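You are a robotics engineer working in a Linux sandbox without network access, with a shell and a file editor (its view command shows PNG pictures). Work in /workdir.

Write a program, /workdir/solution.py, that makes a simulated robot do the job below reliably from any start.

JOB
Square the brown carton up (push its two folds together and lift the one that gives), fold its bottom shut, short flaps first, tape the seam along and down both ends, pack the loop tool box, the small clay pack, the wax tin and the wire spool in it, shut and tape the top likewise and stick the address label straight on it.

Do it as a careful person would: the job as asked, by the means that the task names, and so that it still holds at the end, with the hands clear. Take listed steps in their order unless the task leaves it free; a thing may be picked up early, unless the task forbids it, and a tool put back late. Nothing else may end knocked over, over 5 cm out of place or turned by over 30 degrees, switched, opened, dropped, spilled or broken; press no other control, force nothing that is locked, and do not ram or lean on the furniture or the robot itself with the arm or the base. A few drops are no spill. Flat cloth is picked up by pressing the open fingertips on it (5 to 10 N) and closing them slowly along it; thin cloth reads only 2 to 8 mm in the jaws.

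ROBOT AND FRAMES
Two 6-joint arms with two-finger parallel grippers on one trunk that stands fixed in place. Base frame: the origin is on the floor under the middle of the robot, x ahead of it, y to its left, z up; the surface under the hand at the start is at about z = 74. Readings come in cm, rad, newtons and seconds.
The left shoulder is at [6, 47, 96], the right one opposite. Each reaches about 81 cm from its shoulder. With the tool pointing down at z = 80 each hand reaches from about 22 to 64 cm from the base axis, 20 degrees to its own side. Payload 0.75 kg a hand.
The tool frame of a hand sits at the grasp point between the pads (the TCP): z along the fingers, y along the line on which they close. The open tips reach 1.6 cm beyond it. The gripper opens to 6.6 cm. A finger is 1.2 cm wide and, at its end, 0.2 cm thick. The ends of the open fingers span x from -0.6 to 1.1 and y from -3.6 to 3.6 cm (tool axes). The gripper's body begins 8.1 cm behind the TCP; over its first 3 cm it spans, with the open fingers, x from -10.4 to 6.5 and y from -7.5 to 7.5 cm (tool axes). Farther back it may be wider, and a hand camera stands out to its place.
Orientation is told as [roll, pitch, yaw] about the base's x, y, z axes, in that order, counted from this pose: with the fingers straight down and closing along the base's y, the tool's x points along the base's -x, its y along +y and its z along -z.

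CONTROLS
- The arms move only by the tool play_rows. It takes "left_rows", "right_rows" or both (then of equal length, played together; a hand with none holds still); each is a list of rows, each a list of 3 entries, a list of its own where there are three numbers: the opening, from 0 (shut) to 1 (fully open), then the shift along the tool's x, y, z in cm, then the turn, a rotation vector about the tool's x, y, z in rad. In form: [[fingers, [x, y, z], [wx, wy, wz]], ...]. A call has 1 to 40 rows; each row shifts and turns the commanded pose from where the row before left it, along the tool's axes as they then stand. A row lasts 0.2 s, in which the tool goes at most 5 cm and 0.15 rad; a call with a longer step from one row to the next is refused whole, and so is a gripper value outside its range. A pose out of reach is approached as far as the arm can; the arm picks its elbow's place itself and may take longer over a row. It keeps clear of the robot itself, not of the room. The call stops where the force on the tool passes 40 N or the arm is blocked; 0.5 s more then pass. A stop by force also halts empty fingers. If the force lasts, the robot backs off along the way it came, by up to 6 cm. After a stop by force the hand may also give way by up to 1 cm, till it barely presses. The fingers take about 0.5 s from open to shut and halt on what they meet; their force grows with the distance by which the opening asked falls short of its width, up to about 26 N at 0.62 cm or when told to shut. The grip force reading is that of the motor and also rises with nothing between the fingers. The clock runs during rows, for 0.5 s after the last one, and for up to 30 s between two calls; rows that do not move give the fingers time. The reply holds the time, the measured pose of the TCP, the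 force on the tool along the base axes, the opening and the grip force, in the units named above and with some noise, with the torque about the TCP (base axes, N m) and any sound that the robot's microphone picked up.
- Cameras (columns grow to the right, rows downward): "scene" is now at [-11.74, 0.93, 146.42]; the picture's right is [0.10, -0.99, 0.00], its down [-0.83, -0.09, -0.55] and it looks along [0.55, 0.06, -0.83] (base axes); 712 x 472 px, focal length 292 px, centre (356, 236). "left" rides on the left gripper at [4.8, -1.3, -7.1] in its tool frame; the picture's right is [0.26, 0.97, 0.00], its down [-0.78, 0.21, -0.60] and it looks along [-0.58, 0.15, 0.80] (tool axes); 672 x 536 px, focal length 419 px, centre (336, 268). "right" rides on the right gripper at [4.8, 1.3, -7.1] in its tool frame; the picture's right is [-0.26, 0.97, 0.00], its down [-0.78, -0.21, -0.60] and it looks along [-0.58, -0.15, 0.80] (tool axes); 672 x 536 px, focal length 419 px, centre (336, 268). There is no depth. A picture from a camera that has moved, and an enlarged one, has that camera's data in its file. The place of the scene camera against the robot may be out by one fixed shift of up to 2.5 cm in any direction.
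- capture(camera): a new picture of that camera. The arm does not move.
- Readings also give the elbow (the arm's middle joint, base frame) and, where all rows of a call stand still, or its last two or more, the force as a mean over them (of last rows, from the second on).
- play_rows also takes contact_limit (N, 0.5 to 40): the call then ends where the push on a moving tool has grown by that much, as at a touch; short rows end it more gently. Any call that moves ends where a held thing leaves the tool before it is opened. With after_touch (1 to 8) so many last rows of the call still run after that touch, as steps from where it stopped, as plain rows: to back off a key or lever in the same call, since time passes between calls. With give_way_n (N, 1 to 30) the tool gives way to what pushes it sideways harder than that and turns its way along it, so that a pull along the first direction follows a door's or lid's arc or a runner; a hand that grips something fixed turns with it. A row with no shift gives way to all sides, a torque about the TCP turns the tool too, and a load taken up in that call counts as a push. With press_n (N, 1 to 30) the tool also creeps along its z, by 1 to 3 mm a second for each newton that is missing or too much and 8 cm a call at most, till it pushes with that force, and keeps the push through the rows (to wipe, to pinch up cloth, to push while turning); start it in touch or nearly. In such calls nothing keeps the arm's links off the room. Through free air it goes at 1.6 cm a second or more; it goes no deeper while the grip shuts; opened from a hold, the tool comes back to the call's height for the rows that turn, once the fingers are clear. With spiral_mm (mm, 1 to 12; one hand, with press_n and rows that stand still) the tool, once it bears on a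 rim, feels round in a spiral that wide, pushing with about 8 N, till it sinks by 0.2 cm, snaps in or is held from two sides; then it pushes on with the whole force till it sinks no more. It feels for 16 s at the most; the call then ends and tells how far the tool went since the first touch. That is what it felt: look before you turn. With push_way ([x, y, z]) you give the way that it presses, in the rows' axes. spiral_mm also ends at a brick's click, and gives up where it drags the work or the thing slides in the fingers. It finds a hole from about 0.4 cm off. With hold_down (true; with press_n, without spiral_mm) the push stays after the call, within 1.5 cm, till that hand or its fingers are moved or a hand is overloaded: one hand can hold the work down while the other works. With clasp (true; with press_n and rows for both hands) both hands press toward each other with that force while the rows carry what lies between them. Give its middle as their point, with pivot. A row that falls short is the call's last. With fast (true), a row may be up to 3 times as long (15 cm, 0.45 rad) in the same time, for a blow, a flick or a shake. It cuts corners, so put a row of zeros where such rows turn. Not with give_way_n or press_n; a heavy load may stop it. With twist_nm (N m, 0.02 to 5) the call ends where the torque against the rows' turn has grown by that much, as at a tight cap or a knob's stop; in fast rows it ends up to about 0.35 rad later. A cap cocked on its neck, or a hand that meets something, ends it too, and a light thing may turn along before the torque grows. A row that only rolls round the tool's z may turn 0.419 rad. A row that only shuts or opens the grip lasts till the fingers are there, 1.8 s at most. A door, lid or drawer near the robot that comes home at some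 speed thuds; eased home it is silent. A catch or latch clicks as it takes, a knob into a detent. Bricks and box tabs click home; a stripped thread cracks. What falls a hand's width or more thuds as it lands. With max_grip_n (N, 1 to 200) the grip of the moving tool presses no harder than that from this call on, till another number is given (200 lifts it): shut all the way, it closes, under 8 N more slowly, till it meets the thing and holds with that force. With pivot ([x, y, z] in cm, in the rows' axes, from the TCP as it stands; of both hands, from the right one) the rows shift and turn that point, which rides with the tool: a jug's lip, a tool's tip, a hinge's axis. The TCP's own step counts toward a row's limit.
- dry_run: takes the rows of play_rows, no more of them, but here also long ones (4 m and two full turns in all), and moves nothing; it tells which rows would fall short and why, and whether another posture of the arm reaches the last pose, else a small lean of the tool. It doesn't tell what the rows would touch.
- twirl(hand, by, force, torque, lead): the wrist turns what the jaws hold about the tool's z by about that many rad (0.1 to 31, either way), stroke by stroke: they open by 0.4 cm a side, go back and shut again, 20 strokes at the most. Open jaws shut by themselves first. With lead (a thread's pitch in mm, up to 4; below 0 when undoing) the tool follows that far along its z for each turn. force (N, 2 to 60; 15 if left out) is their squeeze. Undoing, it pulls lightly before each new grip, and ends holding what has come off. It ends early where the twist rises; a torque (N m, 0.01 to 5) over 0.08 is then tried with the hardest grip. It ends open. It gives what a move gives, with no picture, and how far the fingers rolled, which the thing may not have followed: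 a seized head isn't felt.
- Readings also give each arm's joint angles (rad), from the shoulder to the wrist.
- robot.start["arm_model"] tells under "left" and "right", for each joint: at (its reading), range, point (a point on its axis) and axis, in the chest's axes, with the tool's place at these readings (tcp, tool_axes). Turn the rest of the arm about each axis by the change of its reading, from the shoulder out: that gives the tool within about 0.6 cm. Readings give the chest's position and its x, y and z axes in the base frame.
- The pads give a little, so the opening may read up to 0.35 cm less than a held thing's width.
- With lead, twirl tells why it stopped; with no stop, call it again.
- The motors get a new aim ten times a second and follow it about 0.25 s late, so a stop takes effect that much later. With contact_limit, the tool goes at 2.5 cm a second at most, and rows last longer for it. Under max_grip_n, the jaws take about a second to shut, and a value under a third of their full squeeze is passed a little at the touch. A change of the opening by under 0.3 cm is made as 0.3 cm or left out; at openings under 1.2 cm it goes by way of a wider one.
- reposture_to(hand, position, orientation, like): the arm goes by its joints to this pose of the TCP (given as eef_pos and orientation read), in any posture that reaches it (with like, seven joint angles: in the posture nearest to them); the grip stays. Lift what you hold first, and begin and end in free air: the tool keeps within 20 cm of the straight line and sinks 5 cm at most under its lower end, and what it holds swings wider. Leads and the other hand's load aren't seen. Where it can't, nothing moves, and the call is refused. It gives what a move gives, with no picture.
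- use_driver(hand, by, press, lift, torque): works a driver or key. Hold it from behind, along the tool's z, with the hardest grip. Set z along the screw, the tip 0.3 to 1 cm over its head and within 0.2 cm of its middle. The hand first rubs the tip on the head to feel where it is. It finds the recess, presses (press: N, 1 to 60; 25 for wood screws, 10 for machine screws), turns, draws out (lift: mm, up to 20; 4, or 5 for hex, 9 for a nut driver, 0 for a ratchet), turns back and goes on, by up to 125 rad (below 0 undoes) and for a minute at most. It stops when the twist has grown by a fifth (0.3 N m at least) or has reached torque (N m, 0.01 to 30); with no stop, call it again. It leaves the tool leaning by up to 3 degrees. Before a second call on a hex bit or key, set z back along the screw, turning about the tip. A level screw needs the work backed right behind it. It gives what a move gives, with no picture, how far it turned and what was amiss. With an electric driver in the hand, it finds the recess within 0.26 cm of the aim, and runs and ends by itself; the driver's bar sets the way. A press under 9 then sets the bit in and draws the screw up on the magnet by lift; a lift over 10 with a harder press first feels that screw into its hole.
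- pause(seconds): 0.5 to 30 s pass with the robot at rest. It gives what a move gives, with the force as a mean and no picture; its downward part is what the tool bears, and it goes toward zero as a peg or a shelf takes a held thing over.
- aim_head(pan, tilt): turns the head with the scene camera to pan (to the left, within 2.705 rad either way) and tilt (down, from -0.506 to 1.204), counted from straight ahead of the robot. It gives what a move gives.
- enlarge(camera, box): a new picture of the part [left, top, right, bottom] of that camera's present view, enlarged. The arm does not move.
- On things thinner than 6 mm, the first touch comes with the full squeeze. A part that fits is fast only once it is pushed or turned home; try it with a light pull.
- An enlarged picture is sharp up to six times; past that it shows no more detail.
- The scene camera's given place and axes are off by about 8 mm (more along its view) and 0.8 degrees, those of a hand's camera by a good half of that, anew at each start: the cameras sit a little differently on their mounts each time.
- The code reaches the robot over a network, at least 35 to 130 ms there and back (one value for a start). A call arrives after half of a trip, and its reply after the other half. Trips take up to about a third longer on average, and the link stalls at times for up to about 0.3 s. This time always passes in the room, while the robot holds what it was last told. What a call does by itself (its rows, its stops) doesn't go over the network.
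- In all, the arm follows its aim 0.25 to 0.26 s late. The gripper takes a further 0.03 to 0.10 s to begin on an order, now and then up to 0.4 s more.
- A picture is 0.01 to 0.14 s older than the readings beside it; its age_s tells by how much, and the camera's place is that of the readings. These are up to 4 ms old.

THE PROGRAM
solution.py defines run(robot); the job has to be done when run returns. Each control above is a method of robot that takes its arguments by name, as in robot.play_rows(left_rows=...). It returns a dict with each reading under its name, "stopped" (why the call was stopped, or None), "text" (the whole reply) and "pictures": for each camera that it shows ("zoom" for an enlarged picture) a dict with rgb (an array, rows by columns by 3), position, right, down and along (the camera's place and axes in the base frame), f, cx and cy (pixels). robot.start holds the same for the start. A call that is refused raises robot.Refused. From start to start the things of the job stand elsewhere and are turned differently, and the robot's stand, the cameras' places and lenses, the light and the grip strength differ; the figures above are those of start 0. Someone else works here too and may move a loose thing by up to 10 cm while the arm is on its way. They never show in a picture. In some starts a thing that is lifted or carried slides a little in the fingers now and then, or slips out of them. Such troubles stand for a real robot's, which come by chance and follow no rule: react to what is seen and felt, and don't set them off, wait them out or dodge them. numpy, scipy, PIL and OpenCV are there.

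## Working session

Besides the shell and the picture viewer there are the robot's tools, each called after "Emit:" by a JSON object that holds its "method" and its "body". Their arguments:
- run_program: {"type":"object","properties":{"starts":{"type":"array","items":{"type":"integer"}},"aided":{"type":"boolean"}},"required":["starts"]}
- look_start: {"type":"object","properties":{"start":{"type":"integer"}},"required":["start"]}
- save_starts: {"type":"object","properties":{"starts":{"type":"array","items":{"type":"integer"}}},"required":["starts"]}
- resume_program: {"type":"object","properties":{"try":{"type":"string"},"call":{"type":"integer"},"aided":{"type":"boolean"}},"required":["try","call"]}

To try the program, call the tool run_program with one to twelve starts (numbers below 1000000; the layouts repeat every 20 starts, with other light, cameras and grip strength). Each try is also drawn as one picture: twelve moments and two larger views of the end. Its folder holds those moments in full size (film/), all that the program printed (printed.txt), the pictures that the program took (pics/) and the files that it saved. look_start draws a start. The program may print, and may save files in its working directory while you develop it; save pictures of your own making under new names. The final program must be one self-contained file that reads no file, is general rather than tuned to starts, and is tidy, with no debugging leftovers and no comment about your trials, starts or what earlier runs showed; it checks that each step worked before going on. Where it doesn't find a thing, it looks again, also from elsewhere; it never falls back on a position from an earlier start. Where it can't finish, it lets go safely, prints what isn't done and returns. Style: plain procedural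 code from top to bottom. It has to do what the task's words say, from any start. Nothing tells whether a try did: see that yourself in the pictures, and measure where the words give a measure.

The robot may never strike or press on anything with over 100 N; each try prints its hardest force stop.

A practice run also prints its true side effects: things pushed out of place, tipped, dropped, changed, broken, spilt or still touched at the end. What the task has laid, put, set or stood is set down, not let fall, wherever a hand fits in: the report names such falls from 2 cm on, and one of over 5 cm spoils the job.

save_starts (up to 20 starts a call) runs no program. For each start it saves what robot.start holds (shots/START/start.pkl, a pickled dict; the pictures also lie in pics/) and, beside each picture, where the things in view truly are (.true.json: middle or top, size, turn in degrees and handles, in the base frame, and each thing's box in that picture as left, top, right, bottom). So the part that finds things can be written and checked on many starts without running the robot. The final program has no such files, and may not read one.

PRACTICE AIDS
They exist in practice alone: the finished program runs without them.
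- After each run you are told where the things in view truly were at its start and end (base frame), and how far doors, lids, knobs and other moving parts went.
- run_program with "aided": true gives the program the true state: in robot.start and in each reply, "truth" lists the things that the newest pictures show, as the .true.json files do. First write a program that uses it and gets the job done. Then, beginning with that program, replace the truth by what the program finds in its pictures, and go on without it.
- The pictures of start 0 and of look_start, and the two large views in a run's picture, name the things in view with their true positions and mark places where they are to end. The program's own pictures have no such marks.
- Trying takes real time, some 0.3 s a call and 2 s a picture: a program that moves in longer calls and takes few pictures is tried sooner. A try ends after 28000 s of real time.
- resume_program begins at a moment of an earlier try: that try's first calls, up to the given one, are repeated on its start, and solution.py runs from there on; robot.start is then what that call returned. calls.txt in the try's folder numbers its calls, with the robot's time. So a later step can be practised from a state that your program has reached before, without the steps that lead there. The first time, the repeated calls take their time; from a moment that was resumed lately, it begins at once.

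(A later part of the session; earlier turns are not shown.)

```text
The carton is packed, taped and labelled.

start 104: the program ran to its end; ended at 2070 s after 1038 calls; force stops 0; side effects: none; picture: runs/131_start104/film.png
truly, at the start (base frame, cm): brown carton middle [36.7, -13.4, 74.2], turned -68.0 degrees; loop tool box middle [40.3, 20.0, 75.2], turned 6.0 degrees; brown carton inside top [32.8, -15.0, 81.8], turned -68.0 degrees; small clay pack middle [42.4, 32.2, 75.6], turned -3.0 degrees; wax tin middle [33.5, 11.7, 75.3], turned 110.0 degrees; wire spool middle [32.1, 27.7, 75.7], turned 2.0 degrees; address label middle [58.5, 19.2, 81.5], turned -104.0 degrees; brown carton left wall middle [35.4, -10.2, 74.8], turned to 2.0 degrees (shut 90.0, open 0.0); brown carton left bottom flap middle [27.8, -13.3, 74.8], turned to 0.0 degrees (shut 90.0, open 0.0); brown carton front bottom flap middle [28.7, -16.7, 74.2], turned to 0.0 degrees (shut 90.0, open 0.0); brown carton left top flap middle [43.0, -7.1, 74.8], turned to 0.0 degrees (shut 90.0, open 0.0); brown carton front top flap middle [44.7, -10.2, 74.2], turned to 0.0 degrees (shut 90.0, open 0.0); brown carton back wall middle [42.4, -27.3, 75.1], turned to 178.0 degrees (shut 90.0, open 0.0); brown carton back bottom flap middle [34.4, -30.6, 75.1], turned to 0.0 degrees (shut 90.0, open 0.0); brown carton back top flap middle [50.4, -24.0, 75.1], turned to 0.0 degrees (shut 90.0, open 0.0); lid middle [46.0, 42.5, 84.6], turned -90.0 degrees
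truly, at the end (base frame, cm): brown carton middle [27.7, -16.2, 86.4], turned -71.0 degrees; loop tool box middle [40.3, 20.0, 75.2], turned 6.0 degrees; brown carton inside top [35.0, -13.8, 90.6], turned -71.0 degrees; small clay pack middle [32.4, 38.6, 75.6], turned 78.0 degrees; wax tin middle [45.8, 12.3, 75.3], turned 30.0 degrees; wire spool middle [32.1, 27.7, 75.7], turned 2.0 degrees; address label middle [58.5, 19.2, 81.5], turned -104.0 degrees; red tape gun middle [50.5, -48.8, 76.9], turned 6.0 degrees; lid middle [46.0, -72.0, 84.6], turned -90.0 degrees; clay slip tub middle [46.0, -72.0, 79.4], turned -90.0 degrees; brown carton right wall middle [38.7, -24.7, 86.4], turned to 87.4 degrees (shut 90.0, open 0.0); brown carton right bottom flap middle [37.6, -21.1, 90.2], turned to 98.8 degrees (shut 90.0, open 0.0); lid middle [78.0, -61.0, 84.6], turned -90.0 degrees; lid middle [46.0, 42.5, 84.6], turned -90.0 degrees; mould soap tub middle [78.0, -61.0, 79.4], turned -90.0 degrees; brown carton back bottom flap middle [38.9, -13.2, 91.2], turned to 90.5 degrees (shut 90.0, open 0.0)
truly, parts that move: brown carton left wall turns from 90 (shut) to 0 (open) degrees: 2 at the start, 2 to 135 on the way, 87.4 at the end; brown carton left bottom flap turns from 90 (shut) to 0 (open) degrees: 0 at the start, -0.9 to 172 on the way, 94.8 at the end; brown carton front bottom flap turns from 90 (shut) to 0 (open) degrees: 0 at the start, -24.7 to 90.5 on the way, 90.4 at the end; brown carton left top flap turns from 90 (shut) to 0 (open) degrees: 0 at the start, 0 to 0.2 on the way, 0.2 at the end; brown carton front top flap turns from 90 (shut) to 0 (open) degrees: 0 at the start, -1 to 3.2 on the way, -1 at the end; brown carton back wall turns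 from 90 (shut) to 0 (open) degrees: 178 at the start, 45 to 178 on the way, 92.6 at the end; brown carton back bottom flap turns from 90 (shut) to 0 (open) degrees: 0 at the start, -25.9 to 90.6 on the way, 90.5 at the end; brown carton back top flap turns from 90 (shut) to 0 (open) degrees: 0 at the start, -3.5 to 1 on the way, 0.2 at the end
Not done: tape the bottom; leave the tape gun lying in its place; turn it over; spread its long flaps; pack the loop tool box; pack the clay pack; pack the wire spool; pack the wax tin; fold the top's short flaps; fold the top's long flaps; tape the top; put the label on; rub it down, straight; leave the tape gun lying in its place

start 105: the program ran to its end; ended at 2676 s after 1352 calls; force stops 0; side effects: none; picture: runs/131_start105/film.png
truly, at the start (base frame, cm): loop tool box middle [42.8, 19.3, 75.2], turned -95.0 degrees; brown carton inside top [34.8, -7.8, 81.8], turned -69.0 degrees; small clay pack middle [29.7, 13.9, 75.6], turned 61.0 degrees; wax tin middle [33.9, 30.1, 75.3], turned -60.0 degrees; wire spool middle [53.4, 39.9, 75.7], turned 54.0 degrees; address label middle [54.7, 15.0, 81.5], turned -67.0 degrees; brown carton left bottom flap middle [29.8, -6.0, 74.8], turned to 0.0 degrees (shut 90.0, open 0.0); brown carton left wall middle [37.5, -3.0, 74.8], turned to 2.0 degrees (shut 90.0, open 0.0); brown carton front bottom flap middle [30.7, -9.5, 74.2], turned to 0.0 degrees (shut 90.0, open 0.0); lid middle [41.0, 47.5, 84.6], turned -90.0 degrees; label feeder middle [57.0, 16.0, 77.7], turned -67.0 degrees; brown carton left top flap middle [45.2, 0.0, 74.8], turned to 0.0 degrees (shut 90.0, open 0.0); brown carton front top flap middle [46.8, -3.1, 74.2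], turned to 0.0 degrees (shut 90.0, open 0.0); brown carton back wall middle [44.2, -20.3, 75.1], turned to 178.0 degrees (shut 90.0, open 0.0); brown carton back bottom flap middle [36.2, -23.4, 75.1], turned to 0.0 degrees (shut 90.0, open 0.0); shellac tub middle [41.0, 47.5, 79.4], turned -90.0 degrees
truly, at the end (base frame, cm): brown carton middle [41.8, -8.7, 79.0], turned -75.0 degrees; address label middle [54.7, 15.0, 81.5], turned -67.0 degrees; red tape gun middle [44.1, -42.6, 76.9], turned 7.0 degrees; lid middle [41.0, -67.0, 84.6], turned -90.0 degrees; clay slip tub middle [41.0, -67.0, 79.4], turned -90.0 degrees; brown carton right wall middle [37.4, -21.7, 79.0], turned to 88.0 degrees (shut 90.0, open 0.0); brown carton right top flap middle [36.3, -18.1, 83.0], turned to 96.4 degrees (shut 90.0, open 0.0); lid middle [41.0, 47.5, 84.6], turned -90.0 degrees; brown carton back top flap middle [30.8, -12.2, 83.8], turned to 90.5 degrees (shut 90.0, open 0.0); brown carton back wall middle [27.1, -13.2, 79.0], turned to 92.0 degrees (shut 90.0, open 0.0); brown carton front top flap middle [38.1, -9.7, 83.8], turned to 90.6 degrees (shut 90.0, open 0.0); lid middle [73.0, -56.0, 84.6], turned -90.0 degrees; shellac tub middle [41.0, 47.5, 79.4], turned -90.0 degrees; mould soap tub middle [73.0, -56.0, 79.4], turned -90.0 degrees; brown carton left top flap middle [32.6, -3.7, 82.7], turned to 100.4 degrees (shut 90.0, open 0.0); brown carton left bottom flap middle [32.7, -3.8, 74.5], turned to 89.7 degrees (shut 90.0, open 0.0)
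truly, parts that move: brown carton left bottom flap turns from 90 (shut) to 0 (open) degrees: 0 at the start, 0 to 162.7 on the way, 89.7 at the end; brown carton left wall turns from 90 (shut) to 0 (open) degrees: 2 at the start, 2 to 135 on the way, 88 at the end; brown carton front bottom flap turns from 90 (shut) to 0 (open) degrees: 0 at the start, -25.9 to 90.7 on the way, 90 at the end; brown carton left top flap turns from 90 (shut) to 0 (open) degrees: 0 at the start, -0.1 to 165.7 on the way, 100.4 at the end; brown carton front top flap turns from 90 (shut) to 0 (open) degrees: 0 at the start, -39.1 to 90.7 on the way, 90.6 at the end; brown carton back wall turns from 90 (shut) to 0 (open) degrees: 178 at the start, 45 to 178 on the way, 92 at the end; brown carton back bottom flap turns from 90 (shut) to 0 (open) degrees: 0 at the start, -24.2 to 90.7 on the way, 90 at the end; brown carton back top flap turns from 90 (shut) to 0 (open) degrees: 0 at the start, -46.3 to 90.8 on the way, 90.5 at the end
Not done: tape the top; put the label on; rub it down, straight; leave the tape gun lying in its place

start 106: the program ran to its end; ended at 1746 s after 819 calls; force stops 1, the hardest at 40 N; side effects: none; picture: runs/131_start106/film.png
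truly, at the start (base frame, cm): brown carton middle [43.0, -10.7, 74.2], turned -80.0 degrees; loop tool box middle [42.2, 18.3, 75.2], turned 100.0 degrees; brown carton inside top [38.9, -11.4, 81.8], turned -80.0 degrees; small clay pack middle [31.9, 14.1, 75.6], turned -54.0 degrees; wax tin middle [39.5, 36.2, 75.3], turned -137.0 degrees; wire spool middle [30.4, 30.6, 75.7], turned 36.0 degrees; address label middle [55.0, 20.1, 81.5], turned -83.0 degrees; lid middle [41.0, 47.5, 84.6], turned -90.0 degrees; brown carton left bottom flap middle [34.3, -8.7, 74.8], turned to 0.0 degrees (shut 90.0, open 0.0); brown carton front bottom flap middle [34.5, -12.2, 74.2], turned to 0.0 degrees (shut 90.0, open 0.0); brown carton left wall middle [42.4, -7.2, 74.8], turned to 2.0 degrees (shut 90.0, open 0.0); shellac tub middle [41.0, 47.5, 79.4], turned -90.0 degrees; brown carton left top flap middle [50.5, -5.8, 74.8], turned to 0.0 degrees (shut 90.0, open 0.0); brown carton front top flap middle [51.5, -9.2, 74.2], turned to 0.0 degrees (shut 90.0, open 0.0); brown carton back bottom flap middle [37.1, -27.0, 75.1], turned to 0.0 degrees (shut 90.0, open 0.0); brown carton back wall middle [45.6, -25.5, 75.1], turned to 178.0 degrees (shut 90.0, open 0.0)
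truly, at the end (base frame, cm): brown carton middle [38.0, 4.7, 79.0], turned -81.0 degrees; loop tool box middle [42.2, 18.3, 75.2], turned 100.0 degrees; small clay pack middle [52.2, 33.4, 75.6], turned -1.0 degrees; wax tin middle [39.5, 36.2, 75.3], turned -137.0 degrees; wire spool middle [30.4, 30.6, 75.7], turned 36.0 degrees; address label middle [55.0, 20.1, 81.5], turned -83.0 degrees; brown carton back top flap middle [23.0, 1.7, 87.6], turned to 1.5 degrees (shut 90.0, open 0.0); brown carton left top flap middle [29.3, 11.5, 86.0], turned to 46.4 degrees (shut 90.0, open 0.0); brown carton front top flap middle [38.0, 4.7, 87.6], turned to 0.7 degrees (shut 90.0, open 0.0); brown carton right top flap middle [32.2, -7.8, 87.2], turned to 0.6 degrees (shut 90.0, open 0.0); brown carton back wall middle [22.9, 1.7, 79.0], turned to 92.5 degrees (shut 90.0, open 0.0); brown carton left wall middle [28.7, 14.2, 79.0], turned to 87.5 degrees (shut 90.0, open 0.0); brown carton right wall middle [32.2, -7.9, 79.0], turned to 87.5 degrees (shut 90.0, open 0.0); brown carton back bottom flap middle [26.7, 2.3, 74.2], turned to 90.3 degrees (shut 90.0, open 0.0); brown carton front bottom flap middle [34.2, 4.1, 74.2], turned to 90.3 degrees (shut 90.0, open 0.0); brown carton left bottom flap middle [29.5, 10.5, 74.6], turned to 90.2 degrees (shut 90.0, open 0.0)
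truly, parts that move: brown carton left bottom flap turns from 90 (shut) to 0 (open) degrees: 0 at the start, -1 to 172 on the way, 90.2 at the end; brown carton front bottom flap turns from 90 (shut) to 0 (open) degrees: 0 at the start, -25.3 to 90.5 on the way, 90.3 at the end; brown carton left wall turns from 90 (shut) to 0 (open) degrees: 2 at the start, 2 to 135 on the way, 87.5 at the end; brown carton left top flap turns from 90 (shut) to 0 (open) degrees: 0 at the start, 0 to 88.3 on the way, 46.4 at the end; brown carton front top flap turns from 90 (shut) to 0 (open) degrees: 0 at the start, 0 to 1.8 on the way, 0.7 at the end; brown carton back bottom flap turns from 90 (shut) to 0 (open) degrees: 0 at the start, -24.3 to 90.7 on the way, 90.3 at the end; brown carton back wall turns from 90 (shut) to 0 (open) degrees: 178 at the start, 45 to 178 on the way, 92.5 at the end; brown carton back top flap turns from 90 (shut) to 0 (open) degrees: 0 at the start, -0.6 to 4.1 on the way, 1.5 at the end
While trying to square the carton up: stopped in row 16 (right hand): the force on the tool passed its limit at 40 N (the readings are from after the stop); the commanded pose is now the measured one
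Not done: turn it over; spread its long flaps; pack the loop tool box; pack the clay pack; pack the wire spool; pack the wax tin; fold the top's short flaps; fold the top's long flaps; tape the top; put the label on; rub it down, straight; leave the tape gun lying in its place

start 107: the program ran to its end; ended at 1970 s after 960 calls; force stops 0; side effects: none; picture: runs/131_start107/film.png
truly, at the start (base frame, cm): brown carton middle [40.6, -8.0, 74.2], turned -65.0 degrees; loop tool box middle [40.3, 17.1, 75.2], turned -104.0 degrees; brown carton inside top [36.8, -9.8, 81.8], turned -65.0 degrees; small clay pack middle [50.1, 35.8, 75.6], turned -172.0 degrees; wax tin middle [29.6, 9.2, 75.3], turned 97.0 degrees; wire spool middle [30.0, 25.2, 75.7], turned -90.0 degrees; address label middle [53.6, 18.5, 81.5], turned -54.0 degrees; lid middle [41.0, 47.5, 84.6], turned -90.0 degrees; brown carton left bottom flap middle [31.7, -8.3, 74.8], turned to 0.0 degrees (shut 90.0, open 0.0); brown carton front bottom flap middle [32.8, -11.7, 74.2], turned to 0.0 degrees (shut 90.0, open 0.0); brown carton left wall middle [39.1, -4.9, 74.8], turned to 2.0 degrees (shut 90.0, open 0.0); label feeder middle [55.7, 20.1, 77.7], turned -54.0 degrees; shellac tub middle [41.0, 47.5, 79.4], turned -90.0 degrees; brown carton back bottom flap middle [39.1, -25.3, 75.1], turned to 0.0 degrees (shut 90.0, open 0.0); brown carton left top flap middle [46.6, -1.4, 74.8], turned to 0.0 degrees (shut 90.0, open 0.0); brown carton back wall middle [46.9, -21.6, 75.1], turned to 178.0 degrees (shut 90.0, open 0.0)
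truly, at the end (base frame, cm): brown carton middle [40.8, -8.1, 79.0], turned -76.0 degrees; address label middle [29.9, -9.8, 84.0], turned -165.0 degrees; lid middle [41.0, 47.5, 84.6], turned -90.0 degrees; lid middle [41.0, -67.0, 84.6], turned -90.0 degrees; shellac tub middle [41.0, 47.5, 79.4], turned -90.0 degrees; clay slip tub middle [41.0, -67.0, 79.4], turned -90.0 degrees; red tape gun middle [43.2, -43.1, 76.9], turned 7.0 degrees
truly, parts that move: brown carton left bottom flap turns from 90 (shut) to 0 (open) degrees: 0 at the start, -1.2 to 165.5 on the way, 89.7 at the end; brown carton front bottom flap turns from 90 (shut) to 0 (open) degrees: 0 at the start, -25.8 to 91 on the way, 90 at the end; brown carton left wall turns from 90 (shut) to 0 (open) degrees: 2 at the start, 2 to 135 on the way, 88.9 at the end; brown carton back bottom flap turns from 90 (shut) to 0 (open) degrees: 0 at the start, -24.3 to 90.7 on the way, 90 at the end; brown carton left top flap turns from 90 (shut) to 0 (open) degrees: 0 at the start, 0 to 145.3 on the way, 91.5 at the end; brown carton back wall turns from 90 (shut) to 0 (open) degrees: 178 at the start, 45 to 178 on the way, 91.1 at the end; brown carton front top flap turns from 90 (shut) to 0 (open) degrees: 0 at the start, -41.7 to 90.5 on the way, 90.4 at the end; brown carton back top flap turns from 90 (shut) to 0 (open) degrees: 0 at the start, -45.4 to 90.7 on the way, 90.4 at the end
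While trying to tape the top: the tape gun has slid in the jaws
The carton is packed, taped and labelled.

start 108: the program ran to its end; ended at 2713 s after 1386 calls; force stops 0; side effects: none; picture: runs/131_start108/film.png
truly, at the start (base frame, cm): brown carton middle [40.3, -16.3, 74.2], turned -86.0 degrees; loop tool box middle [48.5, 5.4, 75.2], turned 103.0 degrees; brown carton inside top [36.1, -16.6, 81.8], turned -86.0 degrees; small clay pack middle [30.3, 6.2, 75.6], turned -55.0 degrees; wax tin middle [55.2, 26.5, 75.3], turned -163.0 degrees; wire spool middle [44.1, 20.2, 75.7], turned -122.0 degrees; address label middle [57.2, 7.3, 81.5], turned -95.0 degrees; lid middle [41.0, 37.5, 84.6], turned -90.0 degrees; brown carton front bottom flap middle [31.7, -16.9, 74.2], turned to 0.0 degrees (shut 90.0, open 0.0); brown carton left bottom flap middle [31.9, -13.4, 74.8], turned to 0.0 degrees (shut 90.0, open 0.0); brown carton left wall middle [40.1, -12.8, 74.8], turned to 2.0 degrees (shut 90.0, open 0.0); brown carton back bottom flap middle [32.9, -31.9, 75.1], turned to 0.0 degrees (shut 90.0, open 0.0); brown carton back wall middle [41.5, -31.2, 75.1], turned to 178.0 degrees (shut 90.0, open 0.0); shellac tub middle [41.0, 37.5, 79.4], turned -90.0 degrees; label feeder middle [59.8, 7.1, 77.7], turned -95.0 degrees; brown carton left top flap middle [48.3, -12.1, 74.8], turned to 0.0 degrees (shut 90.0, open 0.0)
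truly, at the end (base frame, cm): brown carton middle [40.5, -8.8, 79.0], turned -76.0 degrees; address label middle [29.7, -11.0, 84.0], turned -165.0 degrees; lid middle [41.0, 37.5, 84.6], turned -90.0 degrees; lid middle [41.0, -77.0, 84.6], turned -90.0 degrees; shellac tub middle [41.0, 37.5, 79.4], turned -90.0 degrees; red tape gun middle [43.6, -53.0, 76.9], turned 7.0 degrees; clay slip tub middle [41.0, -77.0, 79.4], turned -90.0 degrees
truly, parts that move: brown carton front bottom flap turns from 90 (shut) to 0 (open) degrees: 0 at the start, -25.9 to 90.4 on the way, 90 at the end; brown carton left bottom flap turns from 90 (shut) to 0 (open) degrees: 0 at the start, -0.9 to 160.2 on the way, 89.7 at the end; brown carton left wall turns from 90 (shut) to 0 (open) degrees: 2 at the start, 2 to 135 on the way, 87.4 at the end; brown carton back bottom flap turns from 90 (shut) to 0 (open) degrees: 0 at the start, -24.9 to 90.5 on the way, 90 at the end; brown carton back wall turns from 90 (shut) to 0 (open) degrees: 178 at the start, 45 to 178 on the way, 92.6 at the end; brown carton left top flap turns from 90 (shut) to 0 (open) degrees: 0 at the start, 0 to 145.1 on the way, 90 at the end; brown carton front top flap turns from 90 (shut) to 0 (open) degrees: 0 at the start, -34.9 to 90.4 on the way, 90.3 at the end; brown carton back top flap turns from 90 (shut) to 0 (open) degrees: 0 at the start, -39.3 to 90.4 on the way, 90.3 at the end
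While trying to pack the clay pack: the clay pack has been moved
The carton is packed, taped and labelled.

start 109: the program ran to its end; ended at 1936 s after 960 calls; force stops 0; side effects: none; picture: runs/131_start109/film.png
truly, at the start (base frame, cm): brown carton middle [37.6, -11.7, 74.2], turned -76.0 degrees; loop tool box middle [33.8, 10.9, 75.2], turned 12.0 degrees; brown carton inside top [33.6, -12.7, 81.8], turned -76.0 degrees; small clay pack middle [58.3, 37.4, 75.6], turned -20.0 degrees; wax tin middle [38.6, 20.4, 75.3], turned 109.0 degrees; wire spool middle [34.5, 31.1, 75.7], turned 176.0 degrees; address label middle [49.4, 16.7, 81.5], turned -65.0 degrees; lid middle [41.0, 47.5, 84.6], turned -90.0 degrees; shellac tub middle [41.0, 47.5, 79.4], turned -90.0 degrees; label feeder middle [51.8, 17.8, 77.7], turned -65.0 degrees; brown carton left bottom flap middle [28.8, -10.2, 74.8], turned to 0.0 degrees (shut 90.0, open 0.0); brown carton left wall middle [36.8, -8.3, 74.8], turned to 2.0 degrees (shut 90.0, open 0.0); brown carton front bottom flap middle [29.3, -13.7, 74.2], turned to 0.0 degrees (shut 90.0, open 0.0); brown carton left top flap middle [44.8, -6.3, 74.8], turned to 0.0 degrees (shut 90.0, open 0.0); brown carton front top flap middle [46.0, -9.6, 74.2], turned to 0.0 degrees (shut 90.0, open 0.0); plaster sack middle [77.0, 40.0, 78.5], turned -84.0 degrees
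truly, at the end (base frame, cm): brown carton middle [41.8, -8.8, 79.0], turned -73.0 degrees; address label middle [31.3, -11.7, 84.0], turned -164.0 degrees; lid middle [41.0, 47.5, 84.6], turned -90.0 degrees; lid middle [41.0, -67.0, 84.6], turned -90.0 degrees; shellac tub middle [41.0, 47.5, 79.4], turned -90.0 degrees; clay slip tub middle [41.0, -67.0, 79.4], turned -90.0 degrees; red tape gun middle [43.8, -43.0, 76.9], turned 7.0 degrees
truly, parts that move: brown carton left bottom flap turns from 90 (shut) to 0 (open) degrees: 0 at the start, -0.9 to 165 on the way, 89.7 at the end; brown carton left wall turns from 90 (shut) to 0 (open) degrees: 2 at the start, 2 to 135 on the way, 89.4 at the end; brown carton front bottom flap turns from 90 (shut) to 0 (open) degrees: 0 at the start, -25.1 to 90.9 on the way, 90 at the end; brown carton left top flap turns from 90 (shut) to 0 (open) degrees: 0 at the start, 0 to 163.7 on the way, 98.9 at the end; brown carton front top flap turns from 90 (shut) to 0 (open) degrees: 0 at the start, -37.1 to 90.9 on the way, 90.8 at the end; brown carton back bottom flap turns from 90 (shut) to 0 (open) degrees: 0 at the start, -24.5 to 90.8 on the way, 90 at the end; brown carton back wall turns from 90 (shut) to 0 (open) degrees: 178 at the start, 45 to 178 on the way, 90.6 at the end; brown carton back top flap turns from 90 (shut) to 0 (open) degrees: 0 at the start, -45.1 to 91 on the way, 90.8 at the end
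The carton is packed, taped and labelled.

start 110: the program ran to its end; ended at 2584 s after 1377 calls; force stops 1, the hardest at 62 N; side effects: none; picture: runs/131_start110/film.png
truly, at the start (base frame, cm): loop tool box middle [42.5, 21.7, 75.2], turned -135.0 degrees; brown carton inside top [43.8, -3.4, 81.8], turned -142.0 degrees; small clay pack middle [34.4, 9.8, 75.6], turned -152.0 degrees; wax tin middle [29.2, 34.7, 75.3], turned 20.0 degrees; wire spool middle [39.2, 32.2, 75.7], turned -14.0 degrees; address label middle [56.8, 20.9, 81.5], turned -91.0 degrees; brown carton back bottom flap middle [29.2, -9.2, 75.1], turned to 0.0 degrees (shut 90.0, open 0.0); brown carton back wall middle [34.5, -16.0, 75.1], turned to 178.0 degrees (shut 90.0, open 0.0); brown carton front bottom flap middle [41.0, 0.1, 74.2], turned to 0.0 degrees (shut 90.0, open 0.0); lid middle [41.0, 47.5, 84.6], turned -90.0 degrees; brown carton left bottom flap middle [44.0, 1.9, 74.8], turned to 0.0 degrees (shut 90.0, open 0.0); brown carton left wall middle [49.1, -4.6, 74.8], turned to 2.0 degrees (shut 90.0, open 0.0); brown carton back top flap middle [39.9, -22.8, 75.1], turned to 0.0 degrees (shut 90.0, open 0.0); brown carton front top flap middle [51.7, -13.5, 74.2], turned to 0.0 degrees (shut 90.0, open 0.0); brown carton left top flap middle [54.2, -11.1, 74.8], turned to 0.0 degrees (shut 90.0, open 0.0); shellac tub middle [41.0, 47.5, 79.4], turned -90.0 degrees
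truly, at the end (base frame, cm): brown carton middle [42.6, -9.7, 79.0], turned -72.0 degrees; address label middle [56.8, 20.9, 81.5], turned -91.0 degrees; red tape gun middle [44.0, -42.8, 76.9], turned 6.0 degrees; lid middle [41.0, -67.0, 84.6], turned -90.0 degrees; clay slip tub middle [41.0, -67.0, 79.4], turned -90.0 degrees; brown carton right wall middle [38.9, -22.8, 79.0], turned to 89.7 degrees (shut 90.0, open 0.0); brown carton right top flap middle [37.7, -19.2, 83.4], turned to 90.0 degrees (shut 90.0, open 0.0); lid middle [41.0, 47.5, 84.6], turned -90.0 degrees; brown carton back top flap middle [31.7, -13.4, 83.8], turned to 90.2 degrees (shut 90.0, open 0.0); brown carton back wall middle [28.1, -14.6, 79.0], turned to 90.3 degrees (shut 90.0, open 0.0); brown carton front top flap middle [39.0, -10.9, 83.8], turned to 90.3 degrees (shut 90.0, open 0.0); shellac tub middle [41.0, 47.5, 79.4], turned -90.0 degrees; lid middle [73.0, -56.0, 84.6], turned -90.0 degrees; mould soap tub middle [73.0, -56.0, 79.4], turned -90.0 degrees; brown carton left top flap middle [33.0, -5.2, 82.9], turned to 97.6 degrees (shut 90.0, open 0.0)
truly, parts that move: brown carton back bottom flap turns from 90 (shut) to 0 (open) degrees: 0 at the start, -24.7 to 91 on the way, 90 at the end; brown carton back wall turns from 90 (shut) to 0 (open) degrees: 178 at the start, 45 to 178 on the way, 90.3 at the end; brown carton front bottom flap turns from 90 (shut) to 0 (open) degrees: 0 at the start, -24.3 to 91 on the way, 90 at the end; brown carton left bottom flap turns from 90 (shut) to 0 (open) degrees: 0 at the start, 0 to 172 on the way, 89.7 at the end; brown carton left wall turns from 90 (shut) to 0 (open) degrees: 2 at the start, 2 to 135 on the way,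 89.7 at the end; brown carton back top flap turns from 90 (shut) to 0 (open) degrees: 0 at the start, -45 to 90.5 on the way, 90.2 at the end; brown carton front top flap turns from 90 (shut) to 0 (open) degrees: 0 at the start, -33.4 to 90.5 on the way, 90.3 at the end; brown carton left top flap turns from 90 (shut) to 0 (open) degrees: 0 at the start, 0 to 162.8 on the way, 97.6 at the end
While trying to square the carton up: stopped in row 32 (right hand): the force on the tool passed its limit at 62 N (the readings are from after the stop); the commanded pose is now the measured one
While trying to pack the clay pack: the clay pack has been moved
Not done: tape the top; put the label on; rub it down, straight; leave the tape gun lying in its place

start 111: the program ran to its end; ended at 1695 s after 867 calls; force stops 0; side effects: none; picture: runs/131_start111/film.png
truly, at the start (base frame, cm): brown carton middle [41.9, -7.4, 74.2], turned -70.0 degrees; loop tool box middle [61.0, 6.2, 75.2], turned 21.0 degrees; brown carton inside top [37.9, -8.8, 81.8], turned -70.0 degrees; small clay pack middle [39.3, 14.4, 75.6], turned 167.0 degrees; wax tin middle [47.5, 24.2, 75.3], turned 33.0 degrees; wire spool middle [41.5, 35.9, 75.7], turned -100.0 degrees; address label middle [64.5, 23.0, 81.5], turned -105.0 degrees; lid middle [51.0, 47.5, 84.6], turned -90.0 degrees; brown carton left bottom flap middle [32.9, -6.8, 74.8], turned to 0.0 degrees (shut 90.0, open 0.0); brown carton front bottom flap middle [33.7, -10.3, 74.2], turned to 0.0 degrees (shut 90.0, open 0.0); shellac tub middle [51.0, 47.5, 79.4], turned -90.0 degrees; brown carton left wall middle [40.7, -4.1, 74.8], turned to 2.0 degrees (shut 90.0, open 0.0); label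 feeder middle [67.0, 22.3, 77.7], turned -105.0 degrees; brown carton left top flap middle [48.4, -1.3, 74.8], turned to 0.0 degrees (shut 90.0, open 0.0); brown carton back bottom flap middle [38.7, -24.4, 75.1], turned to 0.0 degrees (shut 90.0, open 0.0); brown carton back wall middle [46.9, -21.5, 75.1], turned to 178.0 degrees (shut 90.0, open 0.0)
truly, at the end (base frame, cm): brown carton middle [44.4, -8.3, 79.0], turned -76.0 degrees; address label middle [34.3, -11.4, 84.0], turned -165.0 degrees; lid middle [51.0, 47.5, 84.6], turned -90.0 degrees; lid middle [51.0, -67.0, 84.6], turned -90.0 degrees; shellac tub middle [51.0, 47.5, 79.4], turned -90.0 degrees; clay slip tub middle [51.0, -67.0, 79.4], turned -90.0 degrees
truly, parts that move: brown carton left bottom flap turns from 90 (shut) to 0 (open) degrees: 0 at the start, -0.8 to 159.4 on the way, 89.7 at the end; brown carton front bottom flap turns from 90 (shut) to 0 (open) degrees: 0 at the start, -24.6 to 90.4 on the way, 90 at the end; brown carton left wall turns from 90 (shut) to 0 (open) degrees: 2 at the start, 2 to 135 on the way, 87.4 at the end; brown carton left top flap turns from 90 (shut) to 0 (open) degrees: 0 at the start, -0.6 to 165.4 on the way, 100.3 at the end; brown carton back bottom flap turns from 90 (shut) to 0 (open) degrees: 0 at the start, -24 to 90.5 on the way, 90 at the end; brown carton back wall turns from 90 (shut) to 0 (open) degrees: 178 at the start, 45 to 178 on the way, 92.6 at the end; brown carton front top flap turns from 90 (shut) to 0 (open) degrees: 0 at the start, -38 to 90.6 on the way, 90.5 at the end; brown carton back top flap turns from 90 (shut) to 0 (open) degrees: 0 at the start, -38.2 to 90.6 on the way, 90.4 at the end
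While trying to pack the loop tool box: the loop tool box has been moved
The carton is packed, taped and labelled.
```

```bash
cd /workdir; ls; ls runs | tail -20; wc -l dev/*.py solution.py; ls runs/131_start104 ; ls runs/131_start104/pics | wc -l; cat runs/131_start104/printed.txt | cut -c1-200 | tail -20
```

```text
build.py
dev
dev_old1
dev_old2
dev_r108
dev_r112
dev_r124
dev_r124b
dev_r130
ed.py
lg.sh
mont.py
pics
resume.txt
runs
see.sh
shots
sol_v1.py
solution.py
start0
tl.sh
v
127_start3
127_start4
127_start41
127_start7
127_start9
128_start11
129_start11
130_start11
131_start100
131_start101
131_start102
131_start103
131_start104
131_start105
131_start106
131_start107
131_start108
131_start109
131_start110
131_start111
   261 dev/back.py
     9 dev/base0.py
    35 dev/dbg.py
   102 dev/exp_close.py
    49 dev/exp_gun1.py
    33 dev/exp_sq1.py
    56 dev/exp_stand.py
    87 dev/exp_tape.py
    68 dev/exp_tape1.py
    51 dev/exp_tape2.py
    77 dev/exp_twist.py
    47 dev/fake.py
    63 dev/fitflat.py
    43 dev/fitjoint.py
    22 dev/fitk.py
   390 dev/front.py
    72 dev/hooks.py
   656 dev/job.py
    41 dev/kin.py
    34 dev/layouts.py
    34 dev/lib0.py
    70 dev/mock.py
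   332 dev/motion.py
   161 dev/motion_old.py
   190 dev/see2.py
    20 dev/t1.py
    28 dev/t2.py
    16 dev/t3.py
    17 dev/tfit.py
    19 dev/tgun.py
    21 dev/tools.py
    12 dev/tthings.py
   598 dev/vision.py
  2190 solution.py
  5904 total
calls.txt
film
film.png
pics
printed.txt
solution.py
294
Not done: tape the bottom; leave the tape gun lying in its place; turn it over; spread its long flaps; pack the loop tool box; pack the clay pack; pack the wire spool; pack the wax tin; fold the top's
```

```bash
cd /workdir; grep -n "^def \|^class " dev/job.py dev/vision.py | cut -c1-140
```

```text
dev/job.py:14:def lattice(*ranges, spacing=2.5):
dev/job.py:21:def hull(p, R, opening):
dev/job.py:28:def at(point, R, *opening):
dev/job.py:33:def leaning(toward, degrees, x):
dev/job.py:39:def through(keys, count=5):
dev/job.py:44:def approach(robot, hand, p, R, opening, by):
dev/job.py:52:def withdraw(robot, hand, back, up):
dev/job.py:56:def let_go(robot, hand):
dev/job.py:62:def path_merit(hand, path, *ignored):
dev/job.py:70:def drag(robot, hand, name, way):
dev/job.py:85:def pinch_flap(robot, hand):
dev/job.py:96:def look_for(robot, name, find, places):
dev/job.py:112:def box_at(place):
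dev/job.py:117:def find_carton(shot, shifts, free):
dev/job.py:129:def glance_at_carton(robot, *free):
dev/job.py:135:def look_at_carton(robot, *free):
dev/job.py:142:def check_carton(robot, *free):
dev/job.py:153:def on_long_flap(hand, box, along, angle, tilt=None, gap=0):
dev/job.py:164:def pinch_long_flaps(robot, along, *hands):
dev/job.py:172:def bend_long_flaps(robot, place, along, angle):
dev/job.py:188:def over_short_hinge(hand, box, inward, height, lean, gap):
dev/job.py:196:def nip_short_flap(robot, hand, box):
dev/job.py:206:def fold_short_flaps(robot):
dev/job.py:230:def press_long_flaps(robot, box):
dev/job.py:249:def fold_long_flaps(robot):
dev/job.py:265:def clasp(hand, place, rolled, slant, askew, gap, push=0, lift=0):
dev/job.py:277:def carry_by_ends(robot, angle):
dev/job.py:296:def bring_to_station(robot, *free):
dev/job.py:305:def find_stance(robot, *guesses):
dev/job.py:316:def turn_over(robot):
dev/job.py:331:def gun_facing(yaw, pitch, lean):
dev/job.py:336:def gun_rising(place, slid=0):
dev/job.py:349:def sight_gun(robot):
dev/job.py:361:def look_for_gun(robot):
dev/job.py:374:def lifting_gun(along, facing, lean):
dev/job.py:385:def laying_gun(along, facing, turned):
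dev/job.py:401:def lay_gun(robot):
dev/job.py:415:def replace_gun(robot):
dev/job.py:438:def tidy_gun(robot):
dev/job.py:448:def take_gun(robot):
dev/job.py:464:def lift_gun(robot, box):
dev/job.py:472:def return_gun(robot):
dev/job.py:484:def roller_pose(box, along, height, lean, ahead=0, down=0, twist=0):
dev/job.py:495:def sense_gun(robot, limit=4):
dev/job.py:507:def pried():
dev/job.py:511:def roller_place(box, twist):
dev/job.py:518:def roll_on(robot, box, keys, count=5):
dev/job.py:524:def steer(robot, box, keys):
dev/job.py:532:def roll(robot, box, start, end):
dev/job.py:544:def hold_seam(robot, box):
dev/job.py:557:def hold_far_flap(robot, box):
dev/job.py:566:def lift_left_hand(robot, way):
dev/job.py:571:def tape_right_wall(robot, box, twist):
dev/job.py:582:def start_seam(robot, box, wall_too):
dev/job.py:598:def tape_left_wall(robot, box, twist):
dev/job.py:614:def taped_parts(robot):
dev/job.py:629:def tape_seam(robot):
dev/job.py:656:def DEBUG(robot, *a, **k): pass
dev/vision.py:10:def camera_pose(camera, shot, offset=None, mount=None):
dev/vision.py:21:def take(robot, camera, box=None):
dev/vision.py:34:def project(shot, points, at=None):
dev/vision.py:40:def close_up(robot, centre, radius):
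dev/vision.py:50:def plan_view(shot, image, z, centre, radius):
dev/vision.py:58:def find_edges(shot, channel, points, along, inward, reach, at=None, least=0.06):
dev/vision.py:75:def edge_points(edges, spacing=1.2):
dev/vision.py:84:def climb(score, x, steps, halvings):
dev/vision.py:98:def paint(shot, image, solids, value):
dev/vision.py:106:def covered(shot, image, solids, covers=()):
dev/vision.py:113:def balanced(shot):
dev/vision.py:126:def ramp(image, low, high):
dev/vision.py:130:def colours(shot):
dev/vision.py:154:def flat_model(place):
dev/vision.py:167:def spot_flat(shot, guess=(42, -15, -90), radius=45, turns=90):
dev/vision.py:188:def redness(shot):
dev/vision.py:192:def find_flat(robot, guess):
dev/vision.py:207:def flat_sighting(shot, rough):
dev/vision.py:223:def viewpoints(hand, centre, count):
dev/vision.py:240:def gather_views(robot, rough):
dev/vision.py:255:def fit_errors(views, rough):
dev/vision.py:286:def calibrate(robot):
dev/vision.py:320:def placed(points, place):
dev/vision.py:324:def beyond(place, ahead, aside=0):
dev/vision.py:328:def beside(points, thing):
dev/vision.py:335:def clearance(points, names):
dev/vision.py:339:def others(*names):
dev/vision.py:343:def prism(outline, low, high):
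dev/vision.py:347:def solid(thing, foot=0):
dev/vision.py:353:def spot(shot, image, size, z, centre, radius, hollow=99):
dev/vision.py:368:def fit_solids(shot, image, solids, guess, turns=True):
dev/vision.py:372:def in_sight(shot, colour, names):
dev/vision.py:380:def item_colour(shot, name):
dev/vision.py:384:def find_item(shot, name, centre, radius):
dev/vision.py:398:def spot_label(shot, centre, radius, height, least=0.5):
dev/vision.py:406:def find_label(shot, centre, radius):
dev/vision.py:414:def find_tub(shot, name, centre, radius):
dev/vision.py:421:def table_edge(shot):
dev/vision.py:439:def gun_pose(place, raised=0, rolled=0):
dev/vision.py:445:def spot_roll(shot, centre, radius):
dev/vision.py:449:def find_gun(shots, centre, radius, stances=GUN_STANCES, yaws=range(-180, 180, 12)):
dev/vision.py:475:def handle_in_hand(shot):
dev/vision.py:510:def carton_panels(state, stance):
dev/vision.py:529:def carton_corners(state, stance):
dev/vision.py:534:def carton_edges(shot, panels):
dev/vision.py:554:def fit_carton(shot, guess, stance, free):
dev/vision.py:587:def shows_tape(shot, points, across):
dev/vision.py:598:def DEBUG(robot, *a, **k): pass
```

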